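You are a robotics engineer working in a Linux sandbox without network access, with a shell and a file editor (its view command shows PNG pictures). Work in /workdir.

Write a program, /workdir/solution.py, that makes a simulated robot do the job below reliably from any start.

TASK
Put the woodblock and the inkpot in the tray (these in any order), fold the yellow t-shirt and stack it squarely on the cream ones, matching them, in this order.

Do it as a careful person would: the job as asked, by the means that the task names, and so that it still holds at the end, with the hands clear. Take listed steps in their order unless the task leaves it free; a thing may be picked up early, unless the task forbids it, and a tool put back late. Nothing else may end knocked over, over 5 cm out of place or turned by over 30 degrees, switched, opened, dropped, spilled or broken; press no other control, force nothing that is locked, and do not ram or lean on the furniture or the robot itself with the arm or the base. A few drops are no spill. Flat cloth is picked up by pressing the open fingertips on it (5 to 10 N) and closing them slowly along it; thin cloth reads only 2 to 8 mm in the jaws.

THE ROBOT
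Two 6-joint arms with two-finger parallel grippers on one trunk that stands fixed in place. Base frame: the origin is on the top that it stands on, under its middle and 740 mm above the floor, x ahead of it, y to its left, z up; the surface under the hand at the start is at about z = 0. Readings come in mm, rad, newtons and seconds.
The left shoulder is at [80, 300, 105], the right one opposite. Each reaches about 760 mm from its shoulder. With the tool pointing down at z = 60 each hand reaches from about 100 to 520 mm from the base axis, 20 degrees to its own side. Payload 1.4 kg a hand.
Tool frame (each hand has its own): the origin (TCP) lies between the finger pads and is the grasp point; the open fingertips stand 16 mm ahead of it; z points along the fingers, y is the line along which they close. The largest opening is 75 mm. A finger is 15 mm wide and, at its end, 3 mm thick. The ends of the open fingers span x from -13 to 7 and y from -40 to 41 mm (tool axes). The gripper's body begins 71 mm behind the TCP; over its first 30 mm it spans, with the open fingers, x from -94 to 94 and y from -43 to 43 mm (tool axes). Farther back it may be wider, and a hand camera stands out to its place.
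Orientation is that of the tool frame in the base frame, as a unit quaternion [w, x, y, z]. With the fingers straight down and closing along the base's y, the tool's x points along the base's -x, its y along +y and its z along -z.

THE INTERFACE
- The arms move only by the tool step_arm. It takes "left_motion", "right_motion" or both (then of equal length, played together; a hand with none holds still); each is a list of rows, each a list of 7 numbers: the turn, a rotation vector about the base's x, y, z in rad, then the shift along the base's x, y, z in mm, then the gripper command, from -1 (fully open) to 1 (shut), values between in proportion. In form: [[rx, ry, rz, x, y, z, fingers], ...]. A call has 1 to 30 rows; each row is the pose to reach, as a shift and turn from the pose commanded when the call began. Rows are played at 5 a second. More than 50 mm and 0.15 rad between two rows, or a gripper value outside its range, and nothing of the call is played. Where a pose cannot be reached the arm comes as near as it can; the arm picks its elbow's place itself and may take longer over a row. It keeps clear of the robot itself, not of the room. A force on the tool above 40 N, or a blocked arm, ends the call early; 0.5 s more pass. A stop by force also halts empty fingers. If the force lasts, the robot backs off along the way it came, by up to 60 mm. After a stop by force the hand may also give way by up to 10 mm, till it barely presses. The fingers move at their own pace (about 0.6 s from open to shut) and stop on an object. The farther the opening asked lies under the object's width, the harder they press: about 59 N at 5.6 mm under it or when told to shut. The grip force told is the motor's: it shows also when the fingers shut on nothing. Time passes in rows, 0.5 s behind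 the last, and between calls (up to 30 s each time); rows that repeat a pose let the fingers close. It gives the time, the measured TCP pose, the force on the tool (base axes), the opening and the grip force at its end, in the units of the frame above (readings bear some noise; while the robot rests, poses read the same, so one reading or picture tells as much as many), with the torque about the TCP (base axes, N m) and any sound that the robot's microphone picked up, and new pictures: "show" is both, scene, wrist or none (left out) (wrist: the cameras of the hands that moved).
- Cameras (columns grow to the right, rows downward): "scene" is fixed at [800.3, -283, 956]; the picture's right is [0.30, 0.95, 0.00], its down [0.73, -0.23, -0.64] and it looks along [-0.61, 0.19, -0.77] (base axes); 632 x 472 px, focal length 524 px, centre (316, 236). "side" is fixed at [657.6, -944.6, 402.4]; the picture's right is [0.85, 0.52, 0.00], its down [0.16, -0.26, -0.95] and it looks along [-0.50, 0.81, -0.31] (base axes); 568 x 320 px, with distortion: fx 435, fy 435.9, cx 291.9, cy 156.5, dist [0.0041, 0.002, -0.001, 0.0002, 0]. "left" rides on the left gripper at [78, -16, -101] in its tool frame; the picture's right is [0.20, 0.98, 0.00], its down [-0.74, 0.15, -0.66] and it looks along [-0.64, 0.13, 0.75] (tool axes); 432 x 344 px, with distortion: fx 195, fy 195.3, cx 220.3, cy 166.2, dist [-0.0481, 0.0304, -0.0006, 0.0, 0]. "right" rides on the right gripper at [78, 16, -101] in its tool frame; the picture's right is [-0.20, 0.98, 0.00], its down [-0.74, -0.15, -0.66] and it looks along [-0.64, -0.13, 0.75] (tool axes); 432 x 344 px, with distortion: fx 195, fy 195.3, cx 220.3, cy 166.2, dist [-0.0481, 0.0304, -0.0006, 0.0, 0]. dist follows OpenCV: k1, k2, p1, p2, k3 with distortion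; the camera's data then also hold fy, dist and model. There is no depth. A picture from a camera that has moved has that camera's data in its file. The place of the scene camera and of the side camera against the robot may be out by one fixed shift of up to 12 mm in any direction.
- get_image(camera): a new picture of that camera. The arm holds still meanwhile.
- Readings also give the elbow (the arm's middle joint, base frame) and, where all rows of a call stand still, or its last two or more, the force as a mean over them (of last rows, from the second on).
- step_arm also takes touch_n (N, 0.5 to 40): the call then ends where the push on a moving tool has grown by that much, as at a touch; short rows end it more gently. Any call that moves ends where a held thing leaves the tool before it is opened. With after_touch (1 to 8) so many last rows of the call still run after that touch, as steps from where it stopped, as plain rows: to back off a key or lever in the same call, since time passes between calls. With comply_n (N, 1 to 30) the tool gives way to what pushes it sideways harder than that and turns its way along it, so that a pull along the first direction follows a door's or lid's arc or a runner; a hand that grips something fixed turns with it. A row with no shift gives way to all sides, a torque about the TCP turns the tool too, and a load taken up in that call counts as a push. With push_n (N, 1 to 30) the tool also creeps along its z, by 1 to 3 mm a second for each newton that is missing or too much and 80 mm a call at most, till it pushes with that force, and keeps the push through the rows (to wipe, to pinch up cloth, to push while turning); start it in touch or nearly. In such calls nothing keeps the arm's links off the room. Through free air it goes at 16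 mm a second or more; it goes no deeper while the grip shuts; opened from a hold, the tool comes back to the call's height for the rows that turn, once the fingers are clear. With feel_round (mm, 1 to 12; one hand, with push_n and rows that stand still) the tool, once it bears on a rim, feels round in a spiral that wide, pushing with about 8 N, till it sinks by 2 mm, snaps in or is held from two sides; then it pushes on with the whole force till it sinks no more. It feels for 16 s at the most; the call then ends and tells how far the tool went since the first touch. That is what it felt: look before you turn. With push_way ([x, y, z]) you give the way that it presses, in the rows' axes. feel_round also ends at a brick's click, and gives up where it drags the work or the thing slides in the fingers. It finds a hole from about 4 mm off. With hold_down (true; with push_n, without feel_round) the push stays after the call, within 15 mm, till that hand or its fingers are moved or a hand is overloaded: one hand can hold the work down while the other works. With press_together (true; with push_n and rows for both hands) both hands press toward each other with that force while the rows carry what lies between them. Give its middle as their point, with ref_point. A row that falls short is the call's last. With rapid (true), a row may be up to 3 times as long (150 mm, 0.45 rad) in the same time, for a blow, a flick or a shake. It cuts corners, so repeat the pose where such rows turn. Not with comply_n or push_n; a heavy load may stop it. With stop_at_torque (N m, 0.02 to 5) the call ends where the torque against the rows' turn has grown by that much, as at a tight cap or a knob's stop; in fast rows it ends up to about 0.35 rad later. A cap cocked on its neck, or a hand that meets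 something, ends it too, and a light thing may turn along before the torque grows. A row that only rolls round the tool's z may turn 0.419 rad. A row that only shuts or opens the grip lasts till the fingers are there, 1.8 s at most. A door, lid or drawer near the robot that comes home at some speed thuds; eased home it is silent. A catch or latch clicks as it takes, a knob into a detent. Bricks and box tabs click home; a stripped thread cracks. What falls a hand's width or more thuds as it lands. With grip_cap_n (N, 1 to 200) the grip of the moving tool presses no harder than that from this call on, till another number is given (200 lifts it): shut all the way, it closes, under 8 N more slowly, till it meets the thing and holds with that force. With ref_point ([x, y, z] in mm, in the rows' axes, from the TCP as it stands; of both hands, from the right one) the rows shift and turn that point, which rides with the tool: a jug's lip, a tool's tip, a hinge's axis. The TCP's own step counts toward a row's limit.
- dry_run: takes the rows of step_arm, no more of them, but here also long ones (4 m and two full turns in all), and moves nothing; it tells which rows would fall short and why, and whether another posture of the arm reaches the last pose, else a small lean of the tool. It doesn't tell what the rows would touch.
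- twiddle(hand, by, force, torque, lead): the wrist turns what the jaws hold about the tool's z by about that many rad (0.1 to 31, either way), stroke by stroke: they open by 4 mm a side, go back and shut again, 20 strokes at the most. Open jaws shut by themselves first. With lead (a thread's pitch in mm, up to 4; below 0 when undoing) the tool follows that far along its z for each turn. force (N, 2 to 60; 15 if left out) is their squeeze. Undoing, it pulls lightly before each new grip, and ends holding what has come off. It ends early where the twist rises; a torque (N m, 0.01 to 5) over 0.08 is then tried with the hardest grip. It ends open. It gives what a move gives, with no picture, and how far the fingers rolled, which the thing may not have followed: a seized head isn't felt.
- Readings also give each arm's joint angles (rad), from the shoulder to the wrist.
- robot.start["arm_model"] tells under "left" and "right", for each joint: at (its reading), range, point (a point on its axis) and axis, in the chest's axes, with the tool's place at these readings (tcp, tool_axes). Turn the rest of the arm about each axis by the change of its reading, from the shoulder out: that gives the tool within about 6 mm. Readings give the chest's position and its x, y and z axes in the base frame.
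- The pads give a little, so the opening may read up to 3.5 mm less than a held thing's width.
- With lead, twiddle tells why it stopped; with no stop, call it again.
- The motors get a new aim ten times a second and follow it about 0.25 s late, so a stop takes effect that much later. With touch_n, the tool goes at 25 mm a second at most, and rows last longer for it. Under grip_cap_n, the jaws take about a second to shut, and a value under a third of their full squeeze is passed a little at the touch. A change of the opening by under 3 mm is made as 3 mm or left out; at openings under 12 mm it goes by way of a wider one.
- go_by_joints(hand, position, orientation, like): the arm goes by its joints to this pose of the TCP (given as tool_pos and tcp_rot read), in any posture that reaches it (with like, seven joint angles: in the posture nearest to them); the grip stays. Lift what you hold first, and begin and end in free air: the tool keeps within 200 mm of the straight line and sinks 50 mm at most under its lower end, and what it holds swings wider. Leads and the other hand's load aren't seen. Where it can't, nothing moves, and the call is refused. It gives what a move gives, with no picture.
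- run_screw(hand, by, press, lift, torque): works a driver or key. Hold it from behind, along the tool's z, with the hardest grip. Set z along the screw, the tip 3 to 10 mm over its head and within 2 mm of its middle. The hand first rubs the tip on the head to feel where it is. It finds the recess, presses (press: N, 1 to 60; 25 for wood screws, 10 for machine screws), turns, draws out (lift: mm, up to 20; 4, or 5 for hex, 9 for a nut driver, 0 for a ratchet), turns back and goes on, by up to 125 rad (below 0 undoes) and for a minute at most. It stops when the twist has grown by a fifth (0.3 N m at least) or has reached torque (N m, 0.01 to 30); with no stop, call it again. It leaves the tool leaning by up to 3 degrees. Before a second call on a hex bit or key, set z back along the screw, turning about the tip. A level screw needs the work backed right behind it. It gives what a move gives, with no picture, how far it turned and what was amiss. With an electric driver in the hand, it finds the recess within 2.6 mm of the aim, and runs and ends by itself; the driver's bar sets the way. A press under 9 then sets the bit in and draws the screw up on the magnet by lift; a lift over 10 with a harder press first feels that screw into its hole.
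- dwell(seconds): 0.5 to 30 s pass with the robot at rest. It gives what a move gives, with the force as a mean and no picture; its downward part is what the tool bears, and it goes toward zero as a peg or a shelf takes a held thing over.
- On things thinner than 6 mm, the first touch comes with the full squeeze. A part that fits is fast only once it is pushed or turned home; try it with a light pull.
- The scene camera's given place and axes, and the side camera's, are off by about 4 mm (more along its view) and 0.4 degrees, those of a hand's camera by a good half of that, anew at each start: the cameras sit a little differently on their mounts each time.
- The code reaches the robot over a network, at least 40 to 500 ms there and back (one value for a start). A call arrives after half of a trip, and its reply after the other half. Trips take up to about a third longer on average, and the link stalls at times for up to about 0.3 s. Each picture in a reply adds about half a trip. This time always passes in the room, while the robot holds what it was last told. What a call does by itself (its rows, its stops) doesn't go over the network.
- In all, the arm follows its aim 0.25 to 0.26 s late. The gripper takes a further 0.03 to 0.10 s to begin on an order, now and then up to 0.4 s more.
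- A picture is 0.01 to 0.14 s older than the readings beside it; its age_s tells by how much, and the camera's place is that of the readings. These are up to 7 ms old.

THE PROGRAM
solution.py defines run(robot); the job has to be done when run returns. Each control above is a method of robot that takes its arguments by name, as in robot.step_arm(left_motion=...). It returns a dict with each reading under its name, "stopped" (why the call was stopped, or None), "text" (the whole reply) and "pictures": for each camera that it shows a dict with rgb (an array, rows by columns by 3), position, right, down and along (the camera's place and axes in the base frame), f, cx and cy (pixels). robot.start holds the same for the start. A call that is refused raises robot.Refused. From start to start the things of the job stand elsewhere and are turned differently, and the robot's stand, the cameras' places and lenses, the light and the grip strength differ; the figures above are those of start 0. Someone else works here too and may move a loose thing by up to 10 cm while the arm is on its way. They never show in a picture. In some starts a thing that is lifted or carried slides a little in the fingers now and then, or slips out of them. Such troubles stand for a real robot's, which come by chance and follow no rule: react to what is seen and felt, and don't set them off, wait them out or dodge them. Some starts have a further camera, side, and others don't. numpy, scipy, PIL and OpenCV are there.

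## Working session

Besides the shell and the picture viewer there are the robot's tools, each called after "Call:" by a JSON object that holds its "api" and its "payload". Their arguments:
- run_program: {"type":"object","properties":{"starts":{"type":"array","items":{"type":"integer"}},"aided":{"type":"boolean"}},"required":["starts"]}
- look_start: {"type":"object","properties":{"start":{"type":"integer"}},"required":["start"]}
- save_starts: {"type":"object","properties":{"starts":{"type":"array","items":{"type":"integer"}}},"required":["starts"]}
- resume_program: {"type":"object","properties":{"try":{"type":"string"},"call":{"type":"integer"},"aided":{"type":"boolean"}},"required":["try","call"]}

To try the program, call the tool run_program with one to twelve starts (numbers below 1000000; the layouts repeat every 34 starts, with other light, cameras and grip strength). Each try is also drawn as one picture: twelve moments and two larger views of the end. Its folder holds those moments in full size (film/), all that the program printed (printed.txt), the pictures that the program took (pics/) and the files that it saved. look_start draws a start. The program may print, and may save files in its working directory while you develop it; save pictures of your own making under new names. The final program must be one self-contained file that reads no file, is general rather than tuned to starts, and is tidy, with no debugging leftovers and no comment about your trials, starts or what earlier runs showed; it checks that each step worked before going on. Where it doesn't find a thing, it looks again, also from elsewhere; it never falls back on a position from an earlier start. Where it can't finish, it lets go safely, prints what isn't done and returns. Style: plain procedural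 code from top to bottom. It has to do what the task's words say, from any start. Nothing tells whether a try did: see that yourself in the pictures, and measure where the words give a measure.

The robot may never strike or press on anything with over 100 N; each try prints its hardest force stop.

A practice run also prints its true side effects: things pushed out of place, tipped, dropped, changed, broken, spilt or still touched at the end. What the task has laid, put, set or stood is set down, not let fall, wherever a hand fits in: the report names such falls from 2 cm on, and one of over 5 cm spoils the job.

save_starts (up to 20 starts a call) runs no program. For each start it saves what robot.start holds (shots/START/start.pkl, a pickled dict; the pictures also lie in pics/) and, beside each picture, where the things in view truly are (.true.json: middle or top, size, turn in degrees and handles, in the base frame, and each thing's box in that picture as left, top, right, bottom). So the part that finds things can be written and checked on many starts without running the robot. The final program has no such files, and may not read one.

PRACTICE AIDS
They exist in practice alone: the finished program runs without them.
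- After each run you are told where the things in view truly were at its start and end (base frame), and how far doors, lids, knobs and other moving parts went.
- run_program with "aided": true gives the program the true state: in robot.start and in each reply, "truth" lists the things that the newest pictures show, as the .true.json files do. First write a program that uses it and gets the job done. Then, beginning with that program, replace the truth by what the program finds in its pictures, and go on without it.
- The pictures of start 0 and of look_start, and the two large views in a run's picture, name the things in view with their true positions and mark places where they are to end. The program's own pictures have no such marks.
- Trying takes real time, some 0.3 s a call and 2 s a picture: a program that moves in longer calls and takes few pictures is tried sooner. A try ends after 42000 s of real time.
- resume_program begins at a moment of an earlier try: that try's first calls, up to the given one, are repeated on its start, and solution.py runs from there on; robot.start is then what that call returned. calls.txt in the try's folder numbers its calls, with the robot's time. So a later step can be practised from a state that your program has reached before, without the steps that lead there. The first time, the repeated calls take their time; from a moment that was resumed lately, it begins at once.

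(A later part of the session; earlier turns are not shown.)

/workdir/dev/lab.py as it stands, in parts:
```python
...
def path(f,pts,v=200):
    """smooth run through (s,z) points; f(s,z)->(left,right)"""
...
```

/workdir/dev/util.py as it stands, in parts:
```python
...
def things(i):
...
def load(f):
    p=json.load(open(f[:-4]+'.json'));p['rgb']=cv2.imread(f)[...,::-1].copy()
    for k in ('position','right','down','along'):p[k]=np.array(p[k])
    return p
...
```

```bash
cd /workdir; cat src/p_probe.py
```

```text
# ---------------------------------------------------------------- probe
import pickle,time,os
LOG=[];TRUTH={};TAG=['start'];VAR={}
class Spy:
    def __init__(s,robot): s.r=robot;s.start=robot.start;s.Refused=robot.Refused;s.keep(robot.start,None)
    def keep(s,r,args):
        for x in r.get('truth') or []:
            n=x['name']
            if n=='tray' and 'top' in x: n='traytop'
            if n.startswith('folded'): n='cream%d'%(x['centre'][2]>30)
            TRUTH[n]=x
        q={k:v for k,v in r.items() if k!='pictures'};q['cams']={c:{k:v for k,v in p.items() if k!='rgb'} for c,p in (r.get('pictures') or {}).items()}
        LOG.append(dict(tag=TAG[0],args=args,r=q,wall=time.time(),strain=now.pop('strain',None),opening=dict(now.get('opening',{}))))
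        with open('log.pkl','wb') as f: pickle.dump(LOG,f)
        if r.get('stopped') or 'out of reach' in r.get('text','') and TAG[0]!='dry': print('STOP',TAG[0],r.get('stopped'),[l[:170] for l in r['text'].split('\n') if 'out of reach' in l])
        r=dict(r);r.setdefault('pictures',{});return r
    def step_arm(s,**k): return s.keep(s.r.step_arm(**k),k)
    def get_image(s,**k): return s.keep(s.r.get_image(**k),k)
    def dry_run(s,**k): return s.keep(s.r.dry_run(**k),k)
def tag(t): TAG[0]=t
def note(*a): LOG[-1].setdefault('notes',[]).append(a)
def say(*a): note(*a);print(*[np.round(x,1) if isinstance(x,(float,np.ndarray,np.floating)) else x for x in a])
def side():
    if 'side' in now['robot'].start['pictures']: now['robot'].get_image(camera='side')

def press_and_close(hands,force,style):
    rows={}
    for hand in hands:
        tip,axes,w=tip_of(hand),tool_axes(hand),now['opening'][hand]
        if style==0: ws=[w]*4+list(np.linspace(w,0,6)[1:]);js=[0]*9
        elif style==1: ws=[w]*3+list(np.linspace(w,0,7)[1:])+[0];js=[0,0,0]+[.4,-.4]*3+[0]
        else: ws=[w]*3+[w*.6,w*.25,0];js=[0]*6
        rows[hand]=[(tip+j*axes[:,0]*[1,1,0],axes,o) for o,j in zip(ws,js)]
    t=now['time_s'];play(rows,push_n=force,push_way=[0,0,-1],show='wrist')
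    say(TAG[0],'style',style,'took',now['time_s']-t,[(round(tip_of(h)[2]),now[h+'_grip_width']) for h in hands])

def pinch(name,spots,shirt,z_edge,guess,force=7,slack=20,z0=0):
    """spots: hand -> (point, closing, opening)"""
    for attempt in range(2):
        cost,yaws,leans=best_grips({h:grip_options(h,(*p,z0),yaws_for(h,p,c,slack)) for h,(p,c,o) in spots.items()});note(spots,cost,yaws,leans);tag(name+'_hover')
        move({h:swing(h,(*spots[h][0],110+z0/2),yaws[h],spots[h][2])+[(*spots[h][0],36+z0)] for h in spots},500,leans,1,show='wrist')
        offs={h:np.zeros(2) if shirt is None else hand_offset(h,shirt,z_edge[h],guess)-guess for h in spots};say(name,'offs',[offs[h].round().tolist() for h in spots],'cost',cost,[int(v) for v in leans.values()])
        tag(name+'_down');move({h:[(*(spots[h][0]+np.clip(offs[h],-10,10)/2),7+z0)] for h in spots},100,leans,show='wrist')
        tag(name+'_pinch');press_and_close(list(spots),force,VAR['style'] if attempt==0 else 0)
        if all(now[h+'_grip_width']>1 for h in spots): return True
        tag(name+'_again');let_go(list(spots))
    raise Trouble(name)

def stow(name,slot):
    x=TRUTH[name];c=np.array(x['centre'][:2]);h='left';tr=TRUTH['tray'];tf=(*tr['centre'][:2],tr['yaw']%180)
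    if name=='inkpot': opts=[(grip_options(h,(*c,6),yaws_for(h,c,radial(h,c)+90,40))[0][:3],42)]
    else: opts=[(grip_options(h,(*c,4),yaws_for(h,c,x['yaw']+d,0))[0][:3],w) for d,w in((90,36),(0,48))]
    (cost,yaw,lean),w=min(opts,key=lambda o:o[0][0]+(o[1]==48)*.6);z=10 if name=='inkpot' else 3;L={h:lean};note(name,cost,yaw,lean,w)
    tag(name+'_over');move({h:swing(h,(*c,TRAVEL),yaw,75)},500,show='both')
    tag(name+'_hover');move({h:[(*c,x['size'][2]+18)]},300,L,1,show='wrist');c=np.array(TRUTH[name]['centre'][:2])
    tag(name+'_down');move({h:[(*c,z+3)]},150,L,1,show='wrist')
    tag(name+'_grip');play({h:[(tip_of(h),tool_axes(h),0)]*2},grip_cap_n=30,show='wrist');z=tip_of(h)[2];wd=now['left_grip_width']
    g=placed(tf,slot,0);y2=min([radial(h,g)+wrap(tf[2]-90+k-radial(h,g)) for k in(0,180)],key=lambda y:abs(y-radial(h,g)))
    tag(name+'_carry');move({h:swing(h,(*g,TRAVEL),y2,0)+[(*g,z+10+32)]},350,L,1,show='both')
    tag(name+'_set');move({h:[(*g,z+10+1)]},80,L,1,show='wrist');z2=tip_of(h)[2]
    tag(name+'_let');let_go([h],w+12);say(name,'lean',lean,'w',w,wd,'z',z,z2,'f',now['left_force'])

def fold_place(board,side):
    X,Y,A=np.meshgrid(np.arange(220,420,10.),np.arange(-520,60,10.),np.arange(-10,41,5.),indexing='ij')
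    def at(s,v): a=np.radians(A);return np.stack([X+s*np.cos(a)-v*np.sin(a),Y+s*np.sin(a)+v*np.cos(a)],-1)
    reach=lambda h,s,v:np.linalg.norm(at(s,v)-BASE[h][:2],axis=-1);over=lambda v,k:(np.maximum(v,0)/k)**2
    front=max(480,placed(board,180,0)[0])
    cost=over(reach('left',*{'A':(158,78*side),'B':(5,76*side),'C':(165,120)}[VAR['how']])-560,30)+over(reach('left',-50,100)-560,30)+over(205-reach('right',5,88*side),12)+over(reach('right',5,88*side)-440,20)
    cost+=over(200-reach('right',-50,-100),20)+over(150-reach('right',-50,100),25)+over(at(178,-165)[...,0]-front+10,25)+over(at(178,165)[...,0]-front+10,25)
    for s,v in((178,175),(90,225),(-30,175)): cost+=over(in_frame(board,at(s,v))[...,1]+120,15)
    cost+=((A-board[2]+20*(VAR['how']=='B'))/(60 if VAR['how']!='B' else 15))**2+(in_frame(board,at(0,0))[...,1]/500)**2
    k=np.unravel_index(cost.argmin(),cost.shape);return np.array([X[k],Y[k],A[k]])

def probe_dry(rg):
    """rows that bring the hands together, to learn where the robot says that they would meet"""
    tag('dry')
    for n in range(5):
        for _ in range(400):
            c=np.array([rg.uniform(250,480),rg.uniform(-250,250),rg.uniform(100,400)]);d=rg.uniform(-20,70)
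            P={h:(c+[*(s*130*unit(d)),0],radial(h,c)+rg.uniform(-70,70),rg.uniform(0,70),rg.uniform(-40,40)) for h,s in(('left',1),('right',-1))}
            G=[]
            for t in np.linspace(0,.85,20):
                o={h:arm_shape(h,P[h][0]+t*(c-P[h][0]),attitude(*P[h][1:])) for h in HANDS};G.append((gap(o['left'][1],RADII,o['right'][1],RADII),max(o[h][0] for h in HANDS)))
            G=np.array(G)
            if G[0,0]>50 and G[-1,0]<-15 and G[:,1].max()<1: break
        else: continue
        k={h+'_motion':[[*Rotation.from_matrix(attitude(*P[h][1:])@tool_axes(h).T).as_rotvec().tolist(),*(P[h][0]+t*(c-P[h][0])-TIP*attitude(*P[h][1:])[:,2]-now[h+'_tool_pos']).tolist(),1] for t in np.linspace(0,.85,20)] for h in HANDS}
        try: now['robot'].dry_run(**k);note('gaps',G[:,0],P,c)
        except Exception as e: print('dry',str(e)[:150]);return

CAMS={0:800,6:735,22:416,17:810,28:838,19:710,15:620,1:674,8:591,11:345,3:854,13:4}
def run(robot):
    now.update(robot.start);now.update(robot=Spy(robot),opening={h:75. for h in HANDS},scene=robot.start['pictures']['scene'])
    try: job()
    except Trouble as e: print('TROUBLE',e)

def job():
    me=min(CAMS,key=lambda k:abs(CAMS[k]-now['scene']['position'][0]));k=list(CAMS).index(me)
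    VAR.update(how=os.environ.get('HOW') or 'ABCCABCABCAB'[k],style=k%3,inset=[6,12,20,12][k//3],v=[94,102][k%2],v1=[220,220,150,220][k%4],force=[7,10][k%2],fin=[16,16,26][k//2%3],v2=[200,140][k//6]);say('me',me,dict(VAR))
    b=TRUTH['stock board'];board=np.array([*b['centre'][:2],b['yaw']%180-90]);b=TRUTH['cream1'];pile=np.array([*b['centre'][:2],b['yaw']%180-90])
    tag('look0');clear_view(board+[0,100,0],400,500);probe_dry(np.random.RandomState(k))
    stow('inkpot',-40);stow('woodblock',40)
    play({'left':[(tip_of('left')+[0,0,1],tool_axes('left'),49)]},grip_cap_n=200)
    y=TRUTH['yellow t-shirt'];oc=np.array(y['own_corners']);ad=heading_of(oc[2]-oc[3])-heading_of([144,-145]);heap=np.array([*y['centre'][:2],ad])
    tag('look1');shirt=shirt_map(clear_view(heap,400,400),4)
    C=placed(heap,72,-78);pinch('cuff',{'right':(C,ad-30+90,45)},None,None,None,slack=30)
    edge=placed(board,0,-110)[1];T=np.array([320,max(min(edge-30,40),C[1]+150)]);yaw=here('right')[3];y2=max(-95,radial('right',T)-100)
    w1=C+60*unit(95);w2=np.array([max(T[0]+15,0),max(w1[1]+30,T[1]-130)]);say('drag',C,w1,w2,T,yaw,y2)
    tag('drag');move({'right':[(*C,134),(*w1,134),(*w2,134,(yaw+y2)/2),(*(T-[0,45]),125,y2),(*T,8)]},250,{'right':0},show='scene')
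    tag('drag_let');let_go(['right'])
    tag('look2');shirt=shirt_map(clear_view((T[0]-40,T[1]-200,0),300,450),4);misfit,collar=find_collar(shirt);neck=np.array(TRUTH['yellow t-shirt']['neck'][:2])
    guess=neck-placed(collar,6,0) if not hasattr(now['robot'].r,'err') else now['robot'].r.err[:2];say('collar',misfit,collar,'guess',guess)
    if np.linalg.norm(guess)>35: raise Trouble('no collar')
    spots={}
    for h,v in(('left',VAR['v']),('right',-VAR['v'])):
        u=edge_along(shirt,placed(collar,0,v),collar[2],60);u0=10+(VAR['v']-67)*.58;u=u0 if not abs(u-u0)<15 else u;note('edge',h,u)
        spots[h]=(placed(collar,u+VAR['inset'],v)+guess,collar[2],40)
    pinch('shoulder',spots,shirt,{'left':4,'right':4},guess)
    sd=-1 if pile[1]>200 else 1;O=fold_place(board,sd);sep=np.linalg.norm(tip_of('left')[:2]-tip_of('right')[:2])+8;say('O',O,'sep',sep)
    mid=(tip_of('left')[:2]+tip_of('right')[:2])/2;turn=O[2]-collar[2];yaws={h:here(h)[3]+turn for h in HANDS}
    way=lambda pts:{h:[(*placed(O,s,v*sep/2),z,yaws[h]) for s,z in pts] for h,v in(('left',1),('right',-1))}
    w=way([(40,300),(-20,455),(-50,440)])
    tag('hang');move({h:[(*tip_of(h)[:2],90)]+w[h] for h in HANDS},300,wait=3,show='both');side()
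    y=TRUTH['yellow t-shirt'];say('hang',[(tip_of(h).round().tolist(),now[h+'_grip_width']) for h in HANDS],np.array(y['own_corners']).tolist())
    leans=best_grips({h:grip_options(h,way([(0,0)])[h][0][:3],[(yaws[h],0)]) for h in HANDS})[2]
    tag('half');move(way([(-15,390),(215,168),(215,163),(10,14),(0,6)]),VAR['v1'],leans,show='wrist')
    O2=np.array([*(tip_of('left')[:2]+tip_of('right')[:2])/2,heading_of(tip_of('left')-tip_of('right'))-90]);note('O2',O2,tip_of('left'),tip_of('right'))
    tag('half_let');let_go(HANDS)
    z0=0;how=VAR['how']
    for rnd in range(2):
        tag('look3');shirt=shirt_map(clear_view((*placed(O2,65,0),O2[2]),300,420),8+z0);side();y=TRUTH['yellow t-shirt'];F=O2-[*guess,0]
        vs=np.array([-120,-70,0,70,120] if not z0 else [-30,0,40,80,110])
        far=np.array([300-edge_along(shirt,placed(F,300,v),F[2]+180,250) for v in vs]);near=np.array([edge_along(shirt,placed(F,-120,v),F[2],200)-120 for v in(-100,-54,0,54,100)])
        say('half far',far,'near',near,'hem,cuffs,neck',in_frame(O2,y['own_corners']+[y['neck']]).round().tolist(),y['top_z'])
        ok=np.isfinite(far);slope,s1=np.polyfit(vs[ok],far[ok],1) if ok.sum()>1 else (0,180)
        if rnd or in_frame(O2,y['neck'])[0]<-16 and how!='C': break
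        spots={h:(placed(O2,s1+slope*v-14,v),O2[2],40) for h,v in(('left',120),('right',-120))};pinch('fold',spots,shirt,{'left':10,'right':10},guess,VAR['force'])
        O3=O2
        if how=='C': O3=np.array([*placed(pile,-78,-45*sd),pile[2]]);z0=48
        yaws={h:here(h)[3]+O3[2]-O2[2] for h in HANDS};way=lambda F,pts:{h:[(*placed(F,s,v*124),z,yaws[h]) for s,z in pts] for h,v in(('left',1),('right',-1))}
        leans=best_grips({h:grip_options(h,way(O3,[(178,z0)])[h][0][:3],[(yaws[h],0)]) for h in HANDS})[2]
        tag('refold_hang');move({h:[w[:3] for w in way(O2,[(s1-20,50),(s1-90,170),(40,260+z0)])[h]]+way(O3,[(-35,275+z0),(-50,255+z0)])[h] for h in HANDS},300,wait=3,show='both');side()
        tag('refold');move(way(O3,[(-45,212+z0),(160,22+z0),(170,7+z0)]),220,leans,show='wrist');tag('refold_let');let_go(HANDS);O2=O3
    s0,v0=in_frame(O2,y['neck'])-[6,0];s_r=max(s0+48,min(in_frame(O2,y['own_corners'][:2])[:,0].max()+22,s0+70));s_l=s1+slope*80*sd
    if how=='A': s_l-=VAR['fin'];spots={'left':(placed(O2,s_l,v0+78*sd),O2[2],40),'right':(placed(O2,s_r,v0+88*sd),O2[2]+90,45)}
    if how=='B': s_l,s_r=s_r-6,s_l-27;spots={'left':(placed(O2,s_l,v0+76*sd),O2[2],36),'right':(placed(O2,s_r,v0+88*sd),O2[2]+90,45)}
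    if how=='C': s_l-=27;spots={'left':(placed(O2,s_l,v0+88*sd),O2[2]+90,45),'right':(placed(O2,s_r,v0+88*sd),O2[2]+90,45)}
    note('side',s0,s1,s_r,s_l)
    pinch('side',spots,shirt,{'left':8+z0,'right':8+z0},guess,VAR['force'],15,z0)
    m=(s0+s1)/2;along={'left':s_l-m,'right':s_r-m};yaws={h:here(h)[3]+pile[2]-O2[2] for h in HANDS}
    way=lambda pts:{h:[(*placed(pile,along[h],s*sd),48+z,yaws[h]) for s,z in pts] for h in HANDS}
    w=way([(90,350)]);tag('hang2')
    move({h:[(*tip_of(h)[:2],60+z0),(*(tip_of(h)[:2]+(60 if how=='B' else -50)*sd*unit(O2[2]+90)),250),(*(tip_of(h)[:2]*.6+np.array(w[h][0][:2])*.4),398)]+w[h] for h in HANDS},250,wait=4,show='both');side()
    y=TRUTH['yellow t-shirt'];say('hang2',[(tip_of(h).round().tolist(),now[h+'_grip_width']) for h in HANDS],np.array(y['own_corners']).tolist())
    tag('final');move(way([(70,319),(-100,168),(-100,164),(64,19),(66,12)] if sd>0 else [(60,309),(-30,229),(-65,174),(-50,114),(64,19),(66,12)]),VAR['v2'],show='both');say('tips',[[*in_frame(pile,tip_of(h)).round().tolist(),round(tip_of(h)[2])] for h in HANDS])
    tag('final_let');let_go(HANDS,35)
    tag('look4');clear_view(pile,330,300);side();y=TRUTH['yellow t-shirt'];say('end',in_frame(pile,y['corners']+[y['neck']]).round().tolist(),y['top_z'])
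    tag('look5');p=placed(pile,60,0);move({'left':swing('left',(*p,190),radial('left',p),40)},500,show='wrist')
```

View /workdir/start0/pics/000_scene.png

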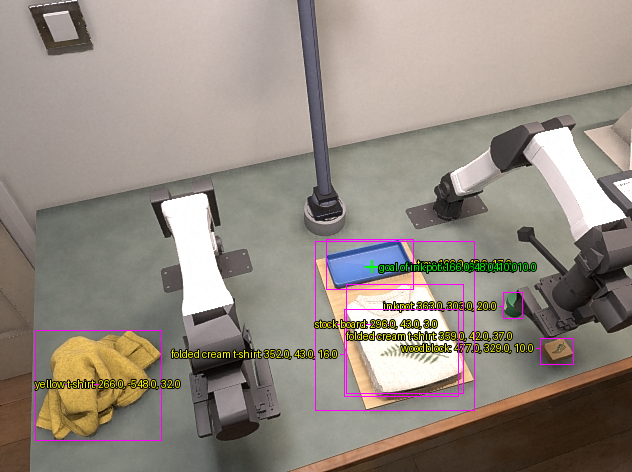

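```bash
cd /workdir; cat dev/sim.py; cat dev/util.py; python3 - <<'E'
import json,glob
print(json.dumps(json.load(open(glob.glob('shots/0/pics/*scene*.true.json')[0])))[:3500])
E
```

```text
"""stand-in robot: kinematics, lag, the local cloth and flat-shaded pictures"""
import sys,os,pickle,json,time,numpy as np,cv2
sys.path.insert(0,'/workdir/dev')
import util,kin,lab,cloth
from lab import HANDS as LH,A3,tick,boxtris,X,V,at
from kin import Rot,Rz
HS=('left','right')
CLOTH=not os.environ.get('NOCLOTH')
class Sim:
    class Refused(Exception): pass
    def __init__(s,i,g):
        s.g=g;s.s0=util.start(i);s.T=util.things(i);s.t=0;s.n=0;s.i=i;s.ims=[];s.dragged=False;s.held={};s.worst={}
        s.c={h:(np.array(s.s0[h+'_tool_pos']),Rot.from_quat(np.roll(s.s0[h+'_tcp_rot'],-1)).as_matrix(),75.) for h in HS}
        b=s.T['stock board'];p=s.T['cream1'];s.front=480 if b['centre'][0]<310 else 530 if b['centre'][0]<355 else 580
        cloth.material(*[(15,.5,.6),(13,.8,.4),(17,.4,.8)][int(os.environ.get('MAT',0))])
        lab.world(s.front,(*p['centre'][:2],p['yaw']-90));s.err=np.random.RandomState(i).randn(3)*[6,6,2]
        cloth.flat(np.array(s.T['yellow t-shirt']['centre'][:2])-[100,0],0);c=X[:,:2].mean(0);X[:,:2]=c+(X[:,:2]-c)*.5
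        for h in LH.values(): h['at']=[]
        s.start=s.rep(['scene','left','right'])
    def balls(s,h): p,R,_=s.c[h];return s.g['arm_shape'](h,p+16*R[:,2],R)[1]
    def picture(s,name):
        c={k:v for k,v in s.s0['pictures'][name].items() if k!='rgb'};H,W=s.s0['pictures'][name]['rgb'].shape[:2]
        if name in HS:
            p,R,_=s.c[name];p0=np.array(s.s0[name+'_tool_pos']);R0=Rot.from_quat(np.roll(s.s0[name+'_tcp_rot'],-1)).as_matrix();M=R@R0.T
            c.update(position=p+M@(c['position']-p0),**{k:M@c[k] for k in('right','down','along')})
        c['dist']=None;t=dict(c);t['position']=c['position']+(s.err if name=='scene' else 0)
        def project(A): d=A-t['position'];z=d@t['along'];return np.c_[util.proj(t,A),np.where(z>5,1/np.maximum(z,1),-1)]
        B=[]
        for n,col in(('stock board',(205,170,120)),('cream1',(235,230,215)),('cream0',(235,230,215)),('tray',(70,100,160)),('inkpot',(50,110,75)),('woodblock',(205,165,115))):
            x=s.T[n];B.append(boxtris(np.array(x['centre']),np.array(x['size'])/2,x['yaw'],col))
        im,m,z=cloth.draw(project,t['position'],W,H,(np.vstack([b[0] for b in B]),np.vstack([b[1] for b in B])))
        v,u=np.mgrid[:H,:W];ray=((u-t['cx'])/t['f'])[...,None]*t['right']+((v-t['cy'])/t.get('fy',t['f']))[...,None]*t['down']+t['along']
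        P=t['position']+ray*(t['position'][2]/np.maximum(-ray[...,2],1e-3))[...,None];im[~m]=np.where((P[...,0]<s.front)[...,None],(132,142,126),(110,75,50))[~m]
        for h in HS:
            if h==name: continue
            for b,r in zip(s.balls(h),s.g['RADII']):
                q=project(b[None])[0]
                if q[2]>0: im[((u-q[0])**2+(v-q[1])**2<(r*t['f']*q[2])**2)&(z<q[2])]=(55,55,58)
        c['rgb']=np.clip(im,0,255).astype(np.uint8);return c
    def rep(s,cams=(),text=''):
        r=dict(time_s=s.t,stopped=None,text=text,pictures={c:s.picture(c) for c in cams})
        for h,(p,R,w) in s.c.items():
            r[h+'_tool_pos']=list(p);r[h+'_tcp_rot']=list(np.roll(Rot.from_matrix(R).as_quat(),1));r[h+'_force']=[0,0,0];r[h+'_mean force']=[0,0,0]
            r[h+'_grip_width']=max(w,min(s.T[s.held[h][0]]['size'][:2])-2 if h in s.held else 4 if LH[h[0]]['at'] or not(CLOTH and s.dragged) else 0)
        y=s.T['yellow t-shirt']
        if s.dragged:
            rect=cv2.boxPoints(cv2.minAreaRect(X[:,:2].astype(np.float32)))
            y=dict(name=y['name'],centre=X[:,:3].mean(0).tolist(),own_corners=[at(*a).round().tolist() for a in((440,-166),(440,166),(150,222),(150,-222))],neck=((at(0,60)+at(0,-60)+at(12,0))/3).tolist(),top_z=float(X[:,2].max()),corners=[[*map(float,q),0] for q in rect])
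        r['truth']=[x for n,x in s.T.items() if n!='yellow t-shirt']+[y]
        if 'scene' in cams or 'side' in cams: tg=s.g.get('TAG',[s.n])[0];lab.shot('','x' if 'hang' in tg else 't',520);s.ims.append((tg,lab.IMS[-1] if 'scene' in cams else None))
        return r
    def get_image(s,camera): s.t+=.3;return s.rep([camera])
    def dry_run(s,**k): return s.rep()
    def grab(s,h,p,R,w):
        z0=p[2]+16*R[2,2];c0=p+16*R[:,2];H=LH[h[0]];J=[];ex=R[:,0]*[1,1,0];ex/=np.linalg.norm(ex);ey=R[:,1];up=A3(0,0,1)
        for x in(-6,5):
            for k in(-1,0,1):
                c=c0+x*ex+k*w/2*ey;hs=cloth.hits(c);n=len(hs)
                for j,(z,t,wt) in enumerate(hs):
                    cur=A3(c[0],c[1],z);m=n-1-j;q1=c0+x*ex+(k*(1.6+2.2*m)*ey+(1.5+2*m)*up if k else (w/2-1+2.2*m)*up);qp=c+(1.2+2.1*m)*up
                    a=[t,wt,R.T@(cur-p),cur];H['at'].append(a);J.append((a,a[2].copy(),R.T@(q1-p),R.T@(qp-p),k))
        return J
    def step_arm(s,left_motion=None,right_motion=None,rapid=False,push_n=None,show='none',**kw):
        s.n+=1;M={h:m for h,m in zip(HS,(left_motion,right_motion)) if m};n=len(left_motion or right_motion);text='';tag=s.g.get('TAG',[s.n])[0]
        assert all(len(m)==n for m in M.values()) and 1<=n<=30 and not(rapid and push_n)
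        seq={}
        for h,m in M.items():
            p0,R0,w0=s.c[h];seq[h]=[s.c[h]];k=3 if rapid else 1
            for row in m:
                p=p0+row[3:6];R=Rot.from_rotvec(row[:3]).as_matrix()@R0;lp,lR,_=seq[h][-1]
                assert np.linalg.norm(p-lp)<=50*k and Rot.from_matrix(R@lR.T).magnitude()<=.15*k and abs(row[6])<=1,(h,tag,np.linalg.norm(p-lp),Rot.from_matrix(R@lR.T).magnitude(),row[6])
                q,mg=kin.ik(h,p,R)
                if mg<0: s.worst[tag,h,'unreach']=min(s.worst.get((tag,h,'unreach'),0),round(mg,2))
                dq=np.abs(q-kin.ik(h,lp,lR)[0]).max()
                if dq>.62: s.worst[tag,h,'jump']=max(s.worst.get((tag,h,'jump'),0),round(dq,2))
                seq[h].append((p,R,37.5*(1-row[6])))
        for k in range(1,n+1):
            for h in M: s.c[h]=seq[h][k]
            d=s.g['gap'](s.balls('left'),s.g['RADII'],s.balls('right'),s.g['RADII'])
            if d<15: s.worst[tag,'gap']=min(s.worst.get((tag,'gap'),99),round(d))
        live=CLOTH and s.dragged
        for h in M:
            p,R,w=s.c[h];tip=p+16*R[:,2]
            if h in s.held:
                nm,off,dy=s.held[h];s.T[nm]['centre']=(tip+R@off).tolist();s.T[nm]['yaw']=dy+np.degrees(np.arctan2(R[1,1],R[0,1]))
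                if w>20: del s.held[h];s.T[nm]['centre'][2]=10+s.T[nm]['size'][2]/2
            elif w<1 and not push_n and seq[h][0][2]>20:
                for nm in('inkpot','woodblock'):
                    if np.linalg.norm(tip-s.T[nm]['centre'])<30: s.held[h]=(nm,R.T@(s.T[nm]['centre']-tip),s.T[nm]['yaw']-np.degrees(np.arctan2(R[1,1],R[0,1])))
        if push_n:
            J=[]
            for h in M:
                p,R,w=s.c[h];p=p.copy();p[2]=-16*R[2,2]+(48 if s.g['in_frame'](np.array([*s.T['cream1']['centre'][:2],0]),p).__abs__().max()<112 and abs(p[1]-s.T['cream1']['centre'][1])<105 else 0);s.c[h]=(p,R,w);LH[h[0]].update(p=p,R=R)
                if live and w<1: J+=s.grab(h,p,R,seq[h][0][2])
            for u in np.arange(1,7)/6*live:
                for a,q0,q1,qp,k in J: a[2][:]=q0+(qp-q0)*u
                if live: tick()
            for u in np.arange(1,25)/24*live:
                for a,q0,q1,qp,k in J: a[2][:]=qp+(q1-qp)*(u if k else np.sqrt(1-(1-u)**2))
                if live: tick()
        elif live and any(LH[h[0]]['at'] for h in HS):
            ts=np.clip((np.arange(1,6*n+16)[:,None]-np.arange(3,11))/6,0,n)
            for T in ts:
                for h in M:
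                    p=np.mean([seq[h][min(int(t),n-1)][0]*(1-(t-min(int(t),n-1)))+seq[h][min(int(t),n-1)+1][0]*(t-min(int(t),n-1)) for t in T],0);t=T.mean();k=min(int(t),n-1)
                    R=Rot.from_rotvec(Rot.from_matrix(seq[h][k+1][1]@seq[h][k][1].T).as_rotvec()*(t-k)).as_matrix()@seq[h][k][1];LH[h[0]].update(p=p,R=R)
                    if seq[h][k][2]>15: LH[h[0]]['at']=[]
                tick()
        if not s.dragged and 'right' in M and seq['right'][0][2]<1 and s.c['right'][2]>15:
            s.dragged=True;tip=s.c['right'][0];f='/tmp/dragged.npy'
            if not os.path.exists(f):
                lab.world(2000,(-900,0,0));cloth.flat((0,0),0);lab.wait(.5);lab.pinch((400,120,0),(400,-120,0));lab.go((330,90,250),(330,-90,250));lab.go((260,60,50),(260,-100,50));lab.let();lab.wait(1);lab.save(f);p=s.T['cream1'];lab.world(s.front,(*p['centre'][:2],p['yaw']-90))
            lab.load(f);X[:,:2]-=(at(0,56)+at(0,-56))[:2]/2;X[:,:3]=X[:,:3]@Rz(np.radians(-10)).T+[tip[0]-110,tip[1]-205,0]
        if not CLOTH and s.dragged and len(M)==2 and seq['right'][0][2]<1 and s.c['right'][2]>15:
            a,b=[s.c[h][0] for h in HS];ang=np.arctan2(*(a-b)[1::-1])-np.pi/2;cloth.flat((0,0),0);X[:,0]=np.minimum(X[:,0],436-X[:,0])-44;X[:,1]=np.clip(X[:,1],-190,190);X[:,:3]=X[:,:3]@Rz(ang).T+(a+b)/2*[1,1,0]
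        s.t+=n*.2+.8
        return s.rep({'both':['scene',*M],'scene':['scene'],'wrist':list(M),'none':[]}[show],text)
if __name__=='__main__':
    from mont import mont
    src=open('/workdir/solution.py').read();os.makedirs('/tmp/fk%d'%os.getpid(),exist_ok=True);os.chdir('/tmp/fk%d'%os.getpid());ims=[];labs=[]
    for i in map(int,sys.argv[1:]):
        g={};exec(compile(src,'solution.py','exec'),g);f=Sim(i,g);t=time.time()
        if os.environ.get('Q'): g['print']=lambda *a,**k:print(*a) if a[0] in('TROUBLE','O') else None
        g['run'](f);p=f.T['cream1']
        print('start',i,'time',round(f.t,1),'calls',f.n,'cpu',round(time.time()-t,1),f.worst,lab.fmt(lab.judge(p['centre'],p['yaw']-90)) if CLOTH and np.median(X[:,2])>45 else '')
        print('   strain',{(e['tag'],h[0]):max(v) for e in g.get('LOG',[]) for h,v in (e['strain'] or {}).items() if max(v)>2.5})
        for tg,im in f.ims:
            if tg in os.environ.get('TAGS','look3 hang2').split() and im is not None: ims.append(im);labs.append('%d %s'%(i,tg))
        if CLOTH: lab.shot('end','t',330);ims.append(lab.IMS[-1]);labs.append('end');k=-len(ims)%4;ims+=[0*ims[-1]]*k;labs+=['']*k
    if CLOTH: mont(ims,os.environ.get('OUT','/workdir/pics/m.png'),4,240,labs)
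    os.system('rm -rf /tmp/fk%d'%os.getpid())
import pickle,json,numpy as np,cv2
def proj(p,P):
    d=np.asarray(P,float)-np.array(p['position']);x=d@p['right'];y=d@p['down'];z=d@p['along']
    x,y=x/z,y/z
    if p.get('dist') is not None:
        k1,k2,p1,p2,k3=p['dist'];r=x*x+y*y;s=1+k1*r+k2*r*r+k3*r**3
        x,y=x*s+2*p1*x*y+p2*(r+2*x*x),y*s+p1*(r+2*y*y)+2*p2*x*y
    return np.stack([p['f']*x+p['cx'],p.get('fy',p['f'])*y+p['cy']],-1)
def start(i): return pickle.load(open(f'/workdir/shots/{i}/start.pkl','rb'))
def things(i):
    T={}
    for c in ['side','left','right','scene']:
        for x in json.load(open(f'/workdir/shots/{i}/pics/000_{c}.true.json'))['things']:
            n=x['name']
            if n=='tray' and 'top' in x: n='traytop'
            if n.startswith('folded'): n='cream%d'%(x['centre'][2]>30)
            T[n]=x
    return T
def load(f):
    p=json.load(open(f[:-4]+'.json'));p['rgb']=cv2.imread(f)[...,::-1].copy()
    for k in ('position','right','down','along'):p[k]=np.array(p[k])
    return p
import glob
def topview(p,x0=0,x1=620,y0=-800,y1=200,z=3,s=1.):
    X,Y=np.meshgrid(np.arange(x0,x1,s),np.arange(y0,y1,s),indexing='ij')
    uv=proj(p,np.stack([X,Y,z+0*X],-1)).astype(np.float32)
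    return cv2.remap(p['rgb'][...,::-1].copy(),uv[...,0],uv[...,1],cv2.INTER_CUBIC)
def log(run,i): return pickle.load(open(f'/workdir/runs/{run:03d}_start{i}/log.pkl','rb'))
def pics(run,i,tag,cam):
    """files of the pictures that camera took in calls with this tag"""
    L=log(run,i);fs=sorted(glob.glob(f'/workdir/runs/{run:03d}_start{i}/pics/*_{cam}.png'))
    tags=[e['tag'] for e in L if cam in e['r']['cams']]
    return [f for f,t in zip(fs,tags) if t==tag]
def yel(e): return ([x for x in e['r'].get('truth') or [] if x['name'].startswith('yel')] or [None])[0]
def crop(p,P,mm,n=480):
    u=proj(p,P);s=np.dot(np.array(P)-p['position'],p['along'])/p['f'];k=n/(mm/s)
    return cv2.warpAffine(p['rgb'][...,::-1].copy(),np.array([[k,0,n/2-k*u[0]],[0,k,n/2-k*u[1]]]),(n,n),flags=cv2.INTER_CUBIC)
{"time_s": 0.0, "things": [{"name": "woodblock", "centre": [477.0, 329.0, 10.0], "size": [48.0, 36.0, 20.0], "yaw": -90.0, "tilt": 0, "foot_top_z": [0.0, 20.0], "box": [540, 338, 573, 364]}, {"name": "tray", "top": [166.0, 48.0, 10.0], "size": [170.0, 76.0], "yaw": 88.0}, {"name": "inkpot", "centre": [363.0, 303.0, 20.0], "size": [42.0, 42.0, 40.0], "yaw": -81.0, "tilt": 0, "foot_top_z": [0.0, 40.0], "box": [503, 292, 522, 318]}, {"name": "yellow t-shirt", "centre": [266.0, -548.0, 32.0], "corners": [[353.0, -620.0, 3.0], [245.0, -423.0, 8.0], [179.0, -485.0, 2.0], [314.0, -661.0, 4.0]], "top_z": 111.0, "own_corners": [[344.0, -561.0, 1.0], [272.0, -554.0, 1.0], [239.0, -441.0, 1.0], [303.0, -635.0, 1.0]], "lies_open": 0.2, "neck": [189.0, -509.0, 5.0], "box": [35, 330, 161, 440]}, {"name": "folded cream t-shirt", "centre": [359.0, 42.0, 37.0], "size": [189.0, 229.0, 21.0], "yaw": 88.0, "tilt": 0, "foot_top_z": [27.0, 48.0], "box": [346, 284, 463, 393]}, {"name": "folded cream t-shirt",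 "centre": [352.0, 43.0, 16.0], "size": [189.0, 229.0, 21.0], "yaw": 87.0, "tilt": 0, "foot_top_z": [4.0, 28.0], "box": [344, 309, 458, 396]}, {"name": "stock board", "centre": [296.0, 43.0, 3.0], "size": [220.0, 360.0, 6.0], "yaw": 88.0, "tilt": 0, "foot_top_z": [0.0, 6.0], "box": [315, 241, 474, 410]}, {"name": "tray", "centre": [166.0, 48.0, 17.0], "size": [180.0, 85.0, 22.0], "yaw": 88.0, "tilt": 0, "foot_top_z": [6.0, 28.0], "box": [326, 239, 413, 289]}, {"name": "purple block", "centre": [350.0, 655.0, 12.0], "size": [72.0, 54.0, 23.0], "yaw": -178.0, "tilt": 0, "foot_top_z": [0.0, 23.0]}]}
```

```bash
cd /workdir; python3 - <<'E'
s=open('src/p_probe.py').read()
s=s.replace("'ABCCABCABCAB'[k]","'AACCAACACCAA'[k]").replace("v=[94,102][k%2]","v=[104,114][k%2]")
open('src/p_probe.py','w').write(s)
E
cat src/a_arms.py src/b_eyes.py src/c_hands.py src/p_probe.py > solution.py
(NOCLOTH=1 Q=1 python3 dev/sim.py 0 6 22 17 28 19 > /tmp/a.txt 2>&1 &  NOCLOTH=1 Q=1 python3 dev/sim.py 15 1 8 11 3 13 > /tmp/b.txt 2>&1; wait); cat /tmp/a.txt /tmp/b.txt | cut -c1-600
```

```text
O [ 260. -310.   15.] sep 212.1
start 0 time 81.4 calls 38 cpu 5.6 {} 
   strain {}
O [ 270. -360.   15.] sep 232.4
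start 6 time 82.6 calls 38 cpu 5.8 {('side_hover', 'gap'): 13, ('side_down', 'gap'): 14, ('side_pinch', 'gap'): 13} 
   strain {('side_hover', 'l'): 2.6, ('side_down', 'r'): 2.9}
O [ 270. -350.   15.] sep 212.1
start 22 time 96.6 calls 45 cpu 6.8 {('refold_hang', 'right', 'unreach'): np.float64(-0.05), ('side_hover', 'gap'): -31, ('side_down', 'gap'): -35, ('side_pinch', 'gap'): -35, ('hang2', 'gap'): -20} 
   strain {('refold_hang', 'r'): 8.6, ('side_hover', 'l'): 18.5, ('side_hover', 'r'): 19.5, ('side_down', 'l'): 20.2, ('side_down', 'r'): 20.5, ('hang2', 'l'): 14.0, ('hang2', 'r'): 14.5}
O [ 270. -350.   10.] sep 232.8
start 17 time 96.8 calls 45 cpu 6.3 {('side_hover', 'gap'): -22, ('side_down', 'gap'): -30, ('side_pinch', 'gap'): -30, ('hang2', 'gap'): -16, ('final', 'gap'): 14} 
   strain {('side_hover', 'l'): 14.5, ('side_hover', 'r'): 15.2, ('side_down', 'l'): 17.9, ('side_down', 'r'): 18.0, ('hang2', 'l'): 12.1, ('hang2', 'r'): 12.3}
O [ 270. -330.   15.] sep 210.8
start 28 time 81.8 calls 38 cpu 5.9 {('side_hover', 'gap'): 7, ('side_down', 'gap'): 5, ('side_pinch', 'gap'): 5, ('hang2', 'gap'): 14} 
   strain {('side_hover', 'l'): 3.0, ('side_hover', 'r'): 3.9, ('side_down', 'l'): 4.3, ('side_down', 'r'): 5.1}
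O [ 310. -160.    0.] sep 231.0
start 19 time 77.8 calls 38 cpu 5.4 {} 
   strain {('woodblock_carry', 'l'): 13.3, ('woodblock_set', 'l'): 20.3}
O [ 280. -290.   15.] sep 212.5
start 15 time 98.8 calls 45 cpu 7.0 {('refold_let', 'right', 'unreach'): np.float64(-0.18), ('side_hover', 'right', 'jump'): np.float64(0.62), ('side_hover', 'gap'): -44, ('side_down', 'gap'): -48, ('side_pinch', 'gap'): -48, ('hang2', 'gap'): -22, ('final', 'gap'): 14} 
   strain {('side_hover', 'l'): 24.3, ('side_hover', 'r'): 25.0, ('side_down', 'l'): 25.9, ('side_down', 'r'): 26.0, ('hang2', 'l'): 14.7, ('hang2', 'r'): 15.0}
O [ 250. -100.   20.] sep 231.9
start 1 time 83.8 calls 38 cpu 5.8 {} 
   strain {}
O [220. -20. -10.] sep 211.5
start 8 time 99.0 calls 45 cpu 7.2 {('refold', 'right', 'unreach'): np.float64(-0.96), ('refold_let', 'right', 'unreach'): np.float64(-1.09), ('look3', 'right', 'unreach'): np.float64(-0.31), ('look3', 'right', 'jump'): np.float64(0.63), ('side_hover', 'right', 'unreach'): np.float64(-1.18), ('side_hover', 'right', 'jump'): np.float64(0.77), ('side_hover', 'gap'): -47, ('side_down', 'right', 'unreach'): np.float64(-1.11), ('side_down', 'gap'): -45, ('side_pinch', 'right', 'unreach'): np.float64(-1.11), ('side_pinch', 'gap'): -45, ('hang2', 'right', 'unreach'): np.float64(-0.39), ('hang2', 'gap
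   strain {('woodblock_carry', 'l'): 4.0, ('woodblock_set', 'l'): 6.5, ('refold', 'r'): 63.6, ('look3', 'r'): 20.4, ('side_hover', 'l'): 25.5, ('side_hover', 'r'): 106.4, ('side_down', 'l'): 24.6, ('side_down', 'r'): 99.6, ('hang2', 'l'): 19.5, ('hang2', 'r'): 44.1, ('final', 'r'): 9.5}
O [ 300. -220.    5.] sep 236.2
start 11 time 98.2 calls 45 cpu 6.9 {('refold', 'right', 'unreach'): np.float64(-0.19), ('refold', 'right', 'jump'): np.float64(0.65), ('refold_let', 'right', 'unreach'): np.float64(-0.33), ('side_hover', 'right', 'jump'): np.float64(0.63), ('side_hover', 'right', 'unreach'): np.float64(-0.37), ('side_hover', 'gap'): -44, ('side_down', 'right', 'unreach'): np.float64(-0.24), ('side_down', 'gap'): -56, ('side_pinch', 'right', 'unreach'): np.float64(-0.24), ('side_pinch', 'gap'): -56, ('hang2', 'gap'): -24, ('final', 'gap'): 13, ('final_let', 'gap'): 14, ('look4', 'gap'): 13} 
   strain {('refold', 'r'): 20.8, ('side_hover', 'l'): 24.4, ('side_hover', 'r'): 47.9, ('side_down', 'l'): 30.0, ('side_down', 'r'): 46.0, ('hang2', 'l'): 15.6, ('hang2', 'r'): 15.7}
O [ 290. -350.   25.] sep 210.8
start 3 time 82.6 calls 38 cpu 5.6 {} 
   strain {}
O [ 270. -300.   20.] sep 234.5
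start 13 time 82.4 calls 38 cpu 5.7 {('side_hover', 'gap'): 15} 
   strain {}
```

```bash
cd /workdir; (OUT=/workdir/pics/m1.png Q=1 python3 dev/sim.py 22 17 0 > /tmp/a.txt 2>&1 &  OUT=/workdir/pics/m2.png Q=1 python3 dev/sim.py 15 11 6 > /tmp/b.txt 2>&1; wait); cat /tmp/a.txt /tmp/b.txt | cut -c1-500
```

```text
O [ 270. -350.   15.] sep 212.1
start 22 time 100.0 calls 45 cpu 45.9 {('refold_hang', 'right', 'unreach'): np.float64(-0.05), ('side_hover', 'gap'): 4, ('side_down', 'gap'): 12, ('side_pinch', 'gap'): 12} W 190 L 232 y0 -76 y1 114 x0 -108 x1 124 wn 186 wf 188 fill 93 neck -7 top 35 med 25 sd 6 steep 2
   strain {('refold_hang', 'r'): 8.6, ('side_hover', 'l'): 4.2, ('side_hover', 'r'): 4.0}
O [ 270. -350.   10.] sep 232.8
start 17 time 99.6 calls 45 cpu 43.3 {('side_hover', 'gap'): 14} W 204 L 240 y0 -102 y1 102 x0 -120 x1 120 wn 192 wf 204 fill 90 neck 0 top 43 med 22 sd 6 steep 3
   strain {}
O [ 260. -310.   15.] sep 212.1
start 0 time 81.4 calls 38 cpu 32.8 {} W 214 L 244 y0 -100 y1 114 x0 -118 x1 126 wn 196 wf 212 fill 83 neck -23 top 56 med 24 sd 10 steep 22
   strain {}
O [ 280. -290.   15.] sep 212.5
start 15 time 101.4 calls 45 cpu 46.1 {('refold_let', 'right', 'unreach'): np.float64(-0.18), ('side_hover', 'gap'): 12, ('side_down', 'gap'): 12, ('side_pinch', 'gap'): 12, ('hang2', 'right', 'unreach'): np.float64(-0.02)} W 194 L 268 y0 -92 y1 102 x0 -122 x1 146 wn 182 wf 192 fill 84 neck -34 top 42 med 22 sd 9 steep 12
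   strain {('hang2', 'r'): 5.9, ('final', 'r'): 3.3}
O [ 300. -220.    5.] sep 236.2
start 11 time 98.2 calls 45 cpu 45.9 {('refold', 'right', 'unreach'): np.float64(-0.19), ('refold', 'right', 'jump'): np.float64(0.65), ('refold_let', 'right', 'unreach'): np.float64(-0.33), ('side_hover', 'gap'): 9, ('side_down', 'gap'): 11, ('side_pinch', 'gap'): 11} W 202 L 244 y0 -104 y1 98 x0 -118 x1 126 wn 186 wf 200 fill 88 neck -3 top 43 med 22 sd 8 steep 10
   strain {('refold', 'r'): 20.8}
O [ 270. -360.   15.] sep 232.4
start 6 time 82.6 calls 38 cpu 31.5 {('side_hover', 'gap'): 12} W 216 L 250 y0 -104 y1 112 x0 -114 x1 136 wn 190 wf 216 fill 81 neck -22 top 51 med 24 sd 9 steep 20
   strain {('side_hover', 'l'): 3.1}
```

```bash
cd /workdir; python3 - <<'E'
import sys;sys.path.insert(0,'dev');import util
for i in range(34):
    T=util.things(i);p=T['cream1'];print(i,p['centre'][:2],round(p['yaw']%180-90),end=' | ')
E
```

```text
0 [359.0, 42.0] -2 | 1 [431.0, 231.0] -18 | 2 [401.0, 40.0] 0 | 3 [430.0, -12.0] -9 | 4 [412.0, 34.0] -2 | 5 [415.0, 97.0] 1 | 6 [362.0, -27.0] -12 | 7 [394.0, 28.0] -1 | 8 [453.0, 308.0] 0 | 9 [339.0, 78.0] 7 | 10 [421.0, 364.0] 8 | 11 [409.0, 147.0] 13 | 12 [366.0, 27.0] 2 | 13 [382.0, 62.0] -1 | 14 [368.0, 34.0] -12 | 15 [388.0, 93.0] 14 | 16 [370.0, -19.0] -5 | 17 [353.0, -2.0] 2 | 18 [373.0, 79.0] 9 | 19 [410.0, 190.0] -5 | 20 [364.0, -21.0] -2 | 21 [342.0, 5.0] 7 | 22 [389.0, -15.0] -15 | 23 [433.0, 110.0] -8 | 24 [404.0, 100.0] 7 | 25 [398.0, 7.0] 6 | 26 [387.0, 58.0] -4 | 27 [371.0, -3.0] -2 | 28 [378.0, 4.0] -8 | 29 [463.0, 376.0] 3 | 30 [370.0, -3.0] -8 | 31 [356.0, 91.0] 21 | 32 [407.0, 36.0] -2 | 33 [402.0, 20.0] -3 | 
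```

```bash
cd /workdir; sed -i "s/'AACCAACACCAA'\[k\]/'ACCCAACAAAAC'[k]/" src/p_probe.py; cat src/a_arms.py src/b_eyes.py src/c_hands.py src/p_probe.py > solution.py; (NOCLOTH=1 Q=1 python3 dev/sim.py 8 11 > /tmp/a.txt 2>&1 &  NOCLOTH=1 Q=1 python3 dev/sim.py 13 6 > /tmp/b.txt 2>&1; wait); cat /tmp/a.txt /tmp/b.txt | cut -c1-300
```

```text
O [220. -20. -10.] sep 211.5
start 8 time 82.8 calls 38 cpu 6.0 {} 
   strain {('woodblock_carry', 'l'): 4.0, ('woodblock_set', 'l'): 6.5}
O [ 290. -240.   15.] sep 236.2
start 11 time 82.0 calls 38 cpu 5.2 {} 
   strain {}
O [ 270. -300.   15.] sep 234.5
start 13 time 98.4 calls 45 cpu 6.7 {('side_hover', 'gap'): -42, ('side_down', 'left', 'jump'): np.float64(0.66), ('side_down', 'gap'): -42, ('side_pinch', 'gap'): -42, ('hang2', 'gap'): -4} 
   strain {('side_hover', 'l'): 23.5, ('side_hover', 'r'): 23.5, ('side_down', 'l'): 23.5, ('side_down', 'r'): 23.5, ('hang2', 'l'): 7.6, ('hang2', 'r'): 7.6}
O [ 270. -360.   10.] sep 232.4
start 6 time 98.6 calls 45 cpu 6.3 {('side_hover', 'gap'): -19, ('side_down', 'gap'): -20, ('side_pinch', 'gap'): -20, ('hang2', 'gap'): -14} 
   strain {('side_hover', 'l'): 13.1, ('side_hover', 'r'): 14.5, ('side_down', 'l'): 13.5, ('side_down', 'r'): 13.8, ('hang2', 'l'): 11.2, ('hang2', 'r'): 11.0}
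```

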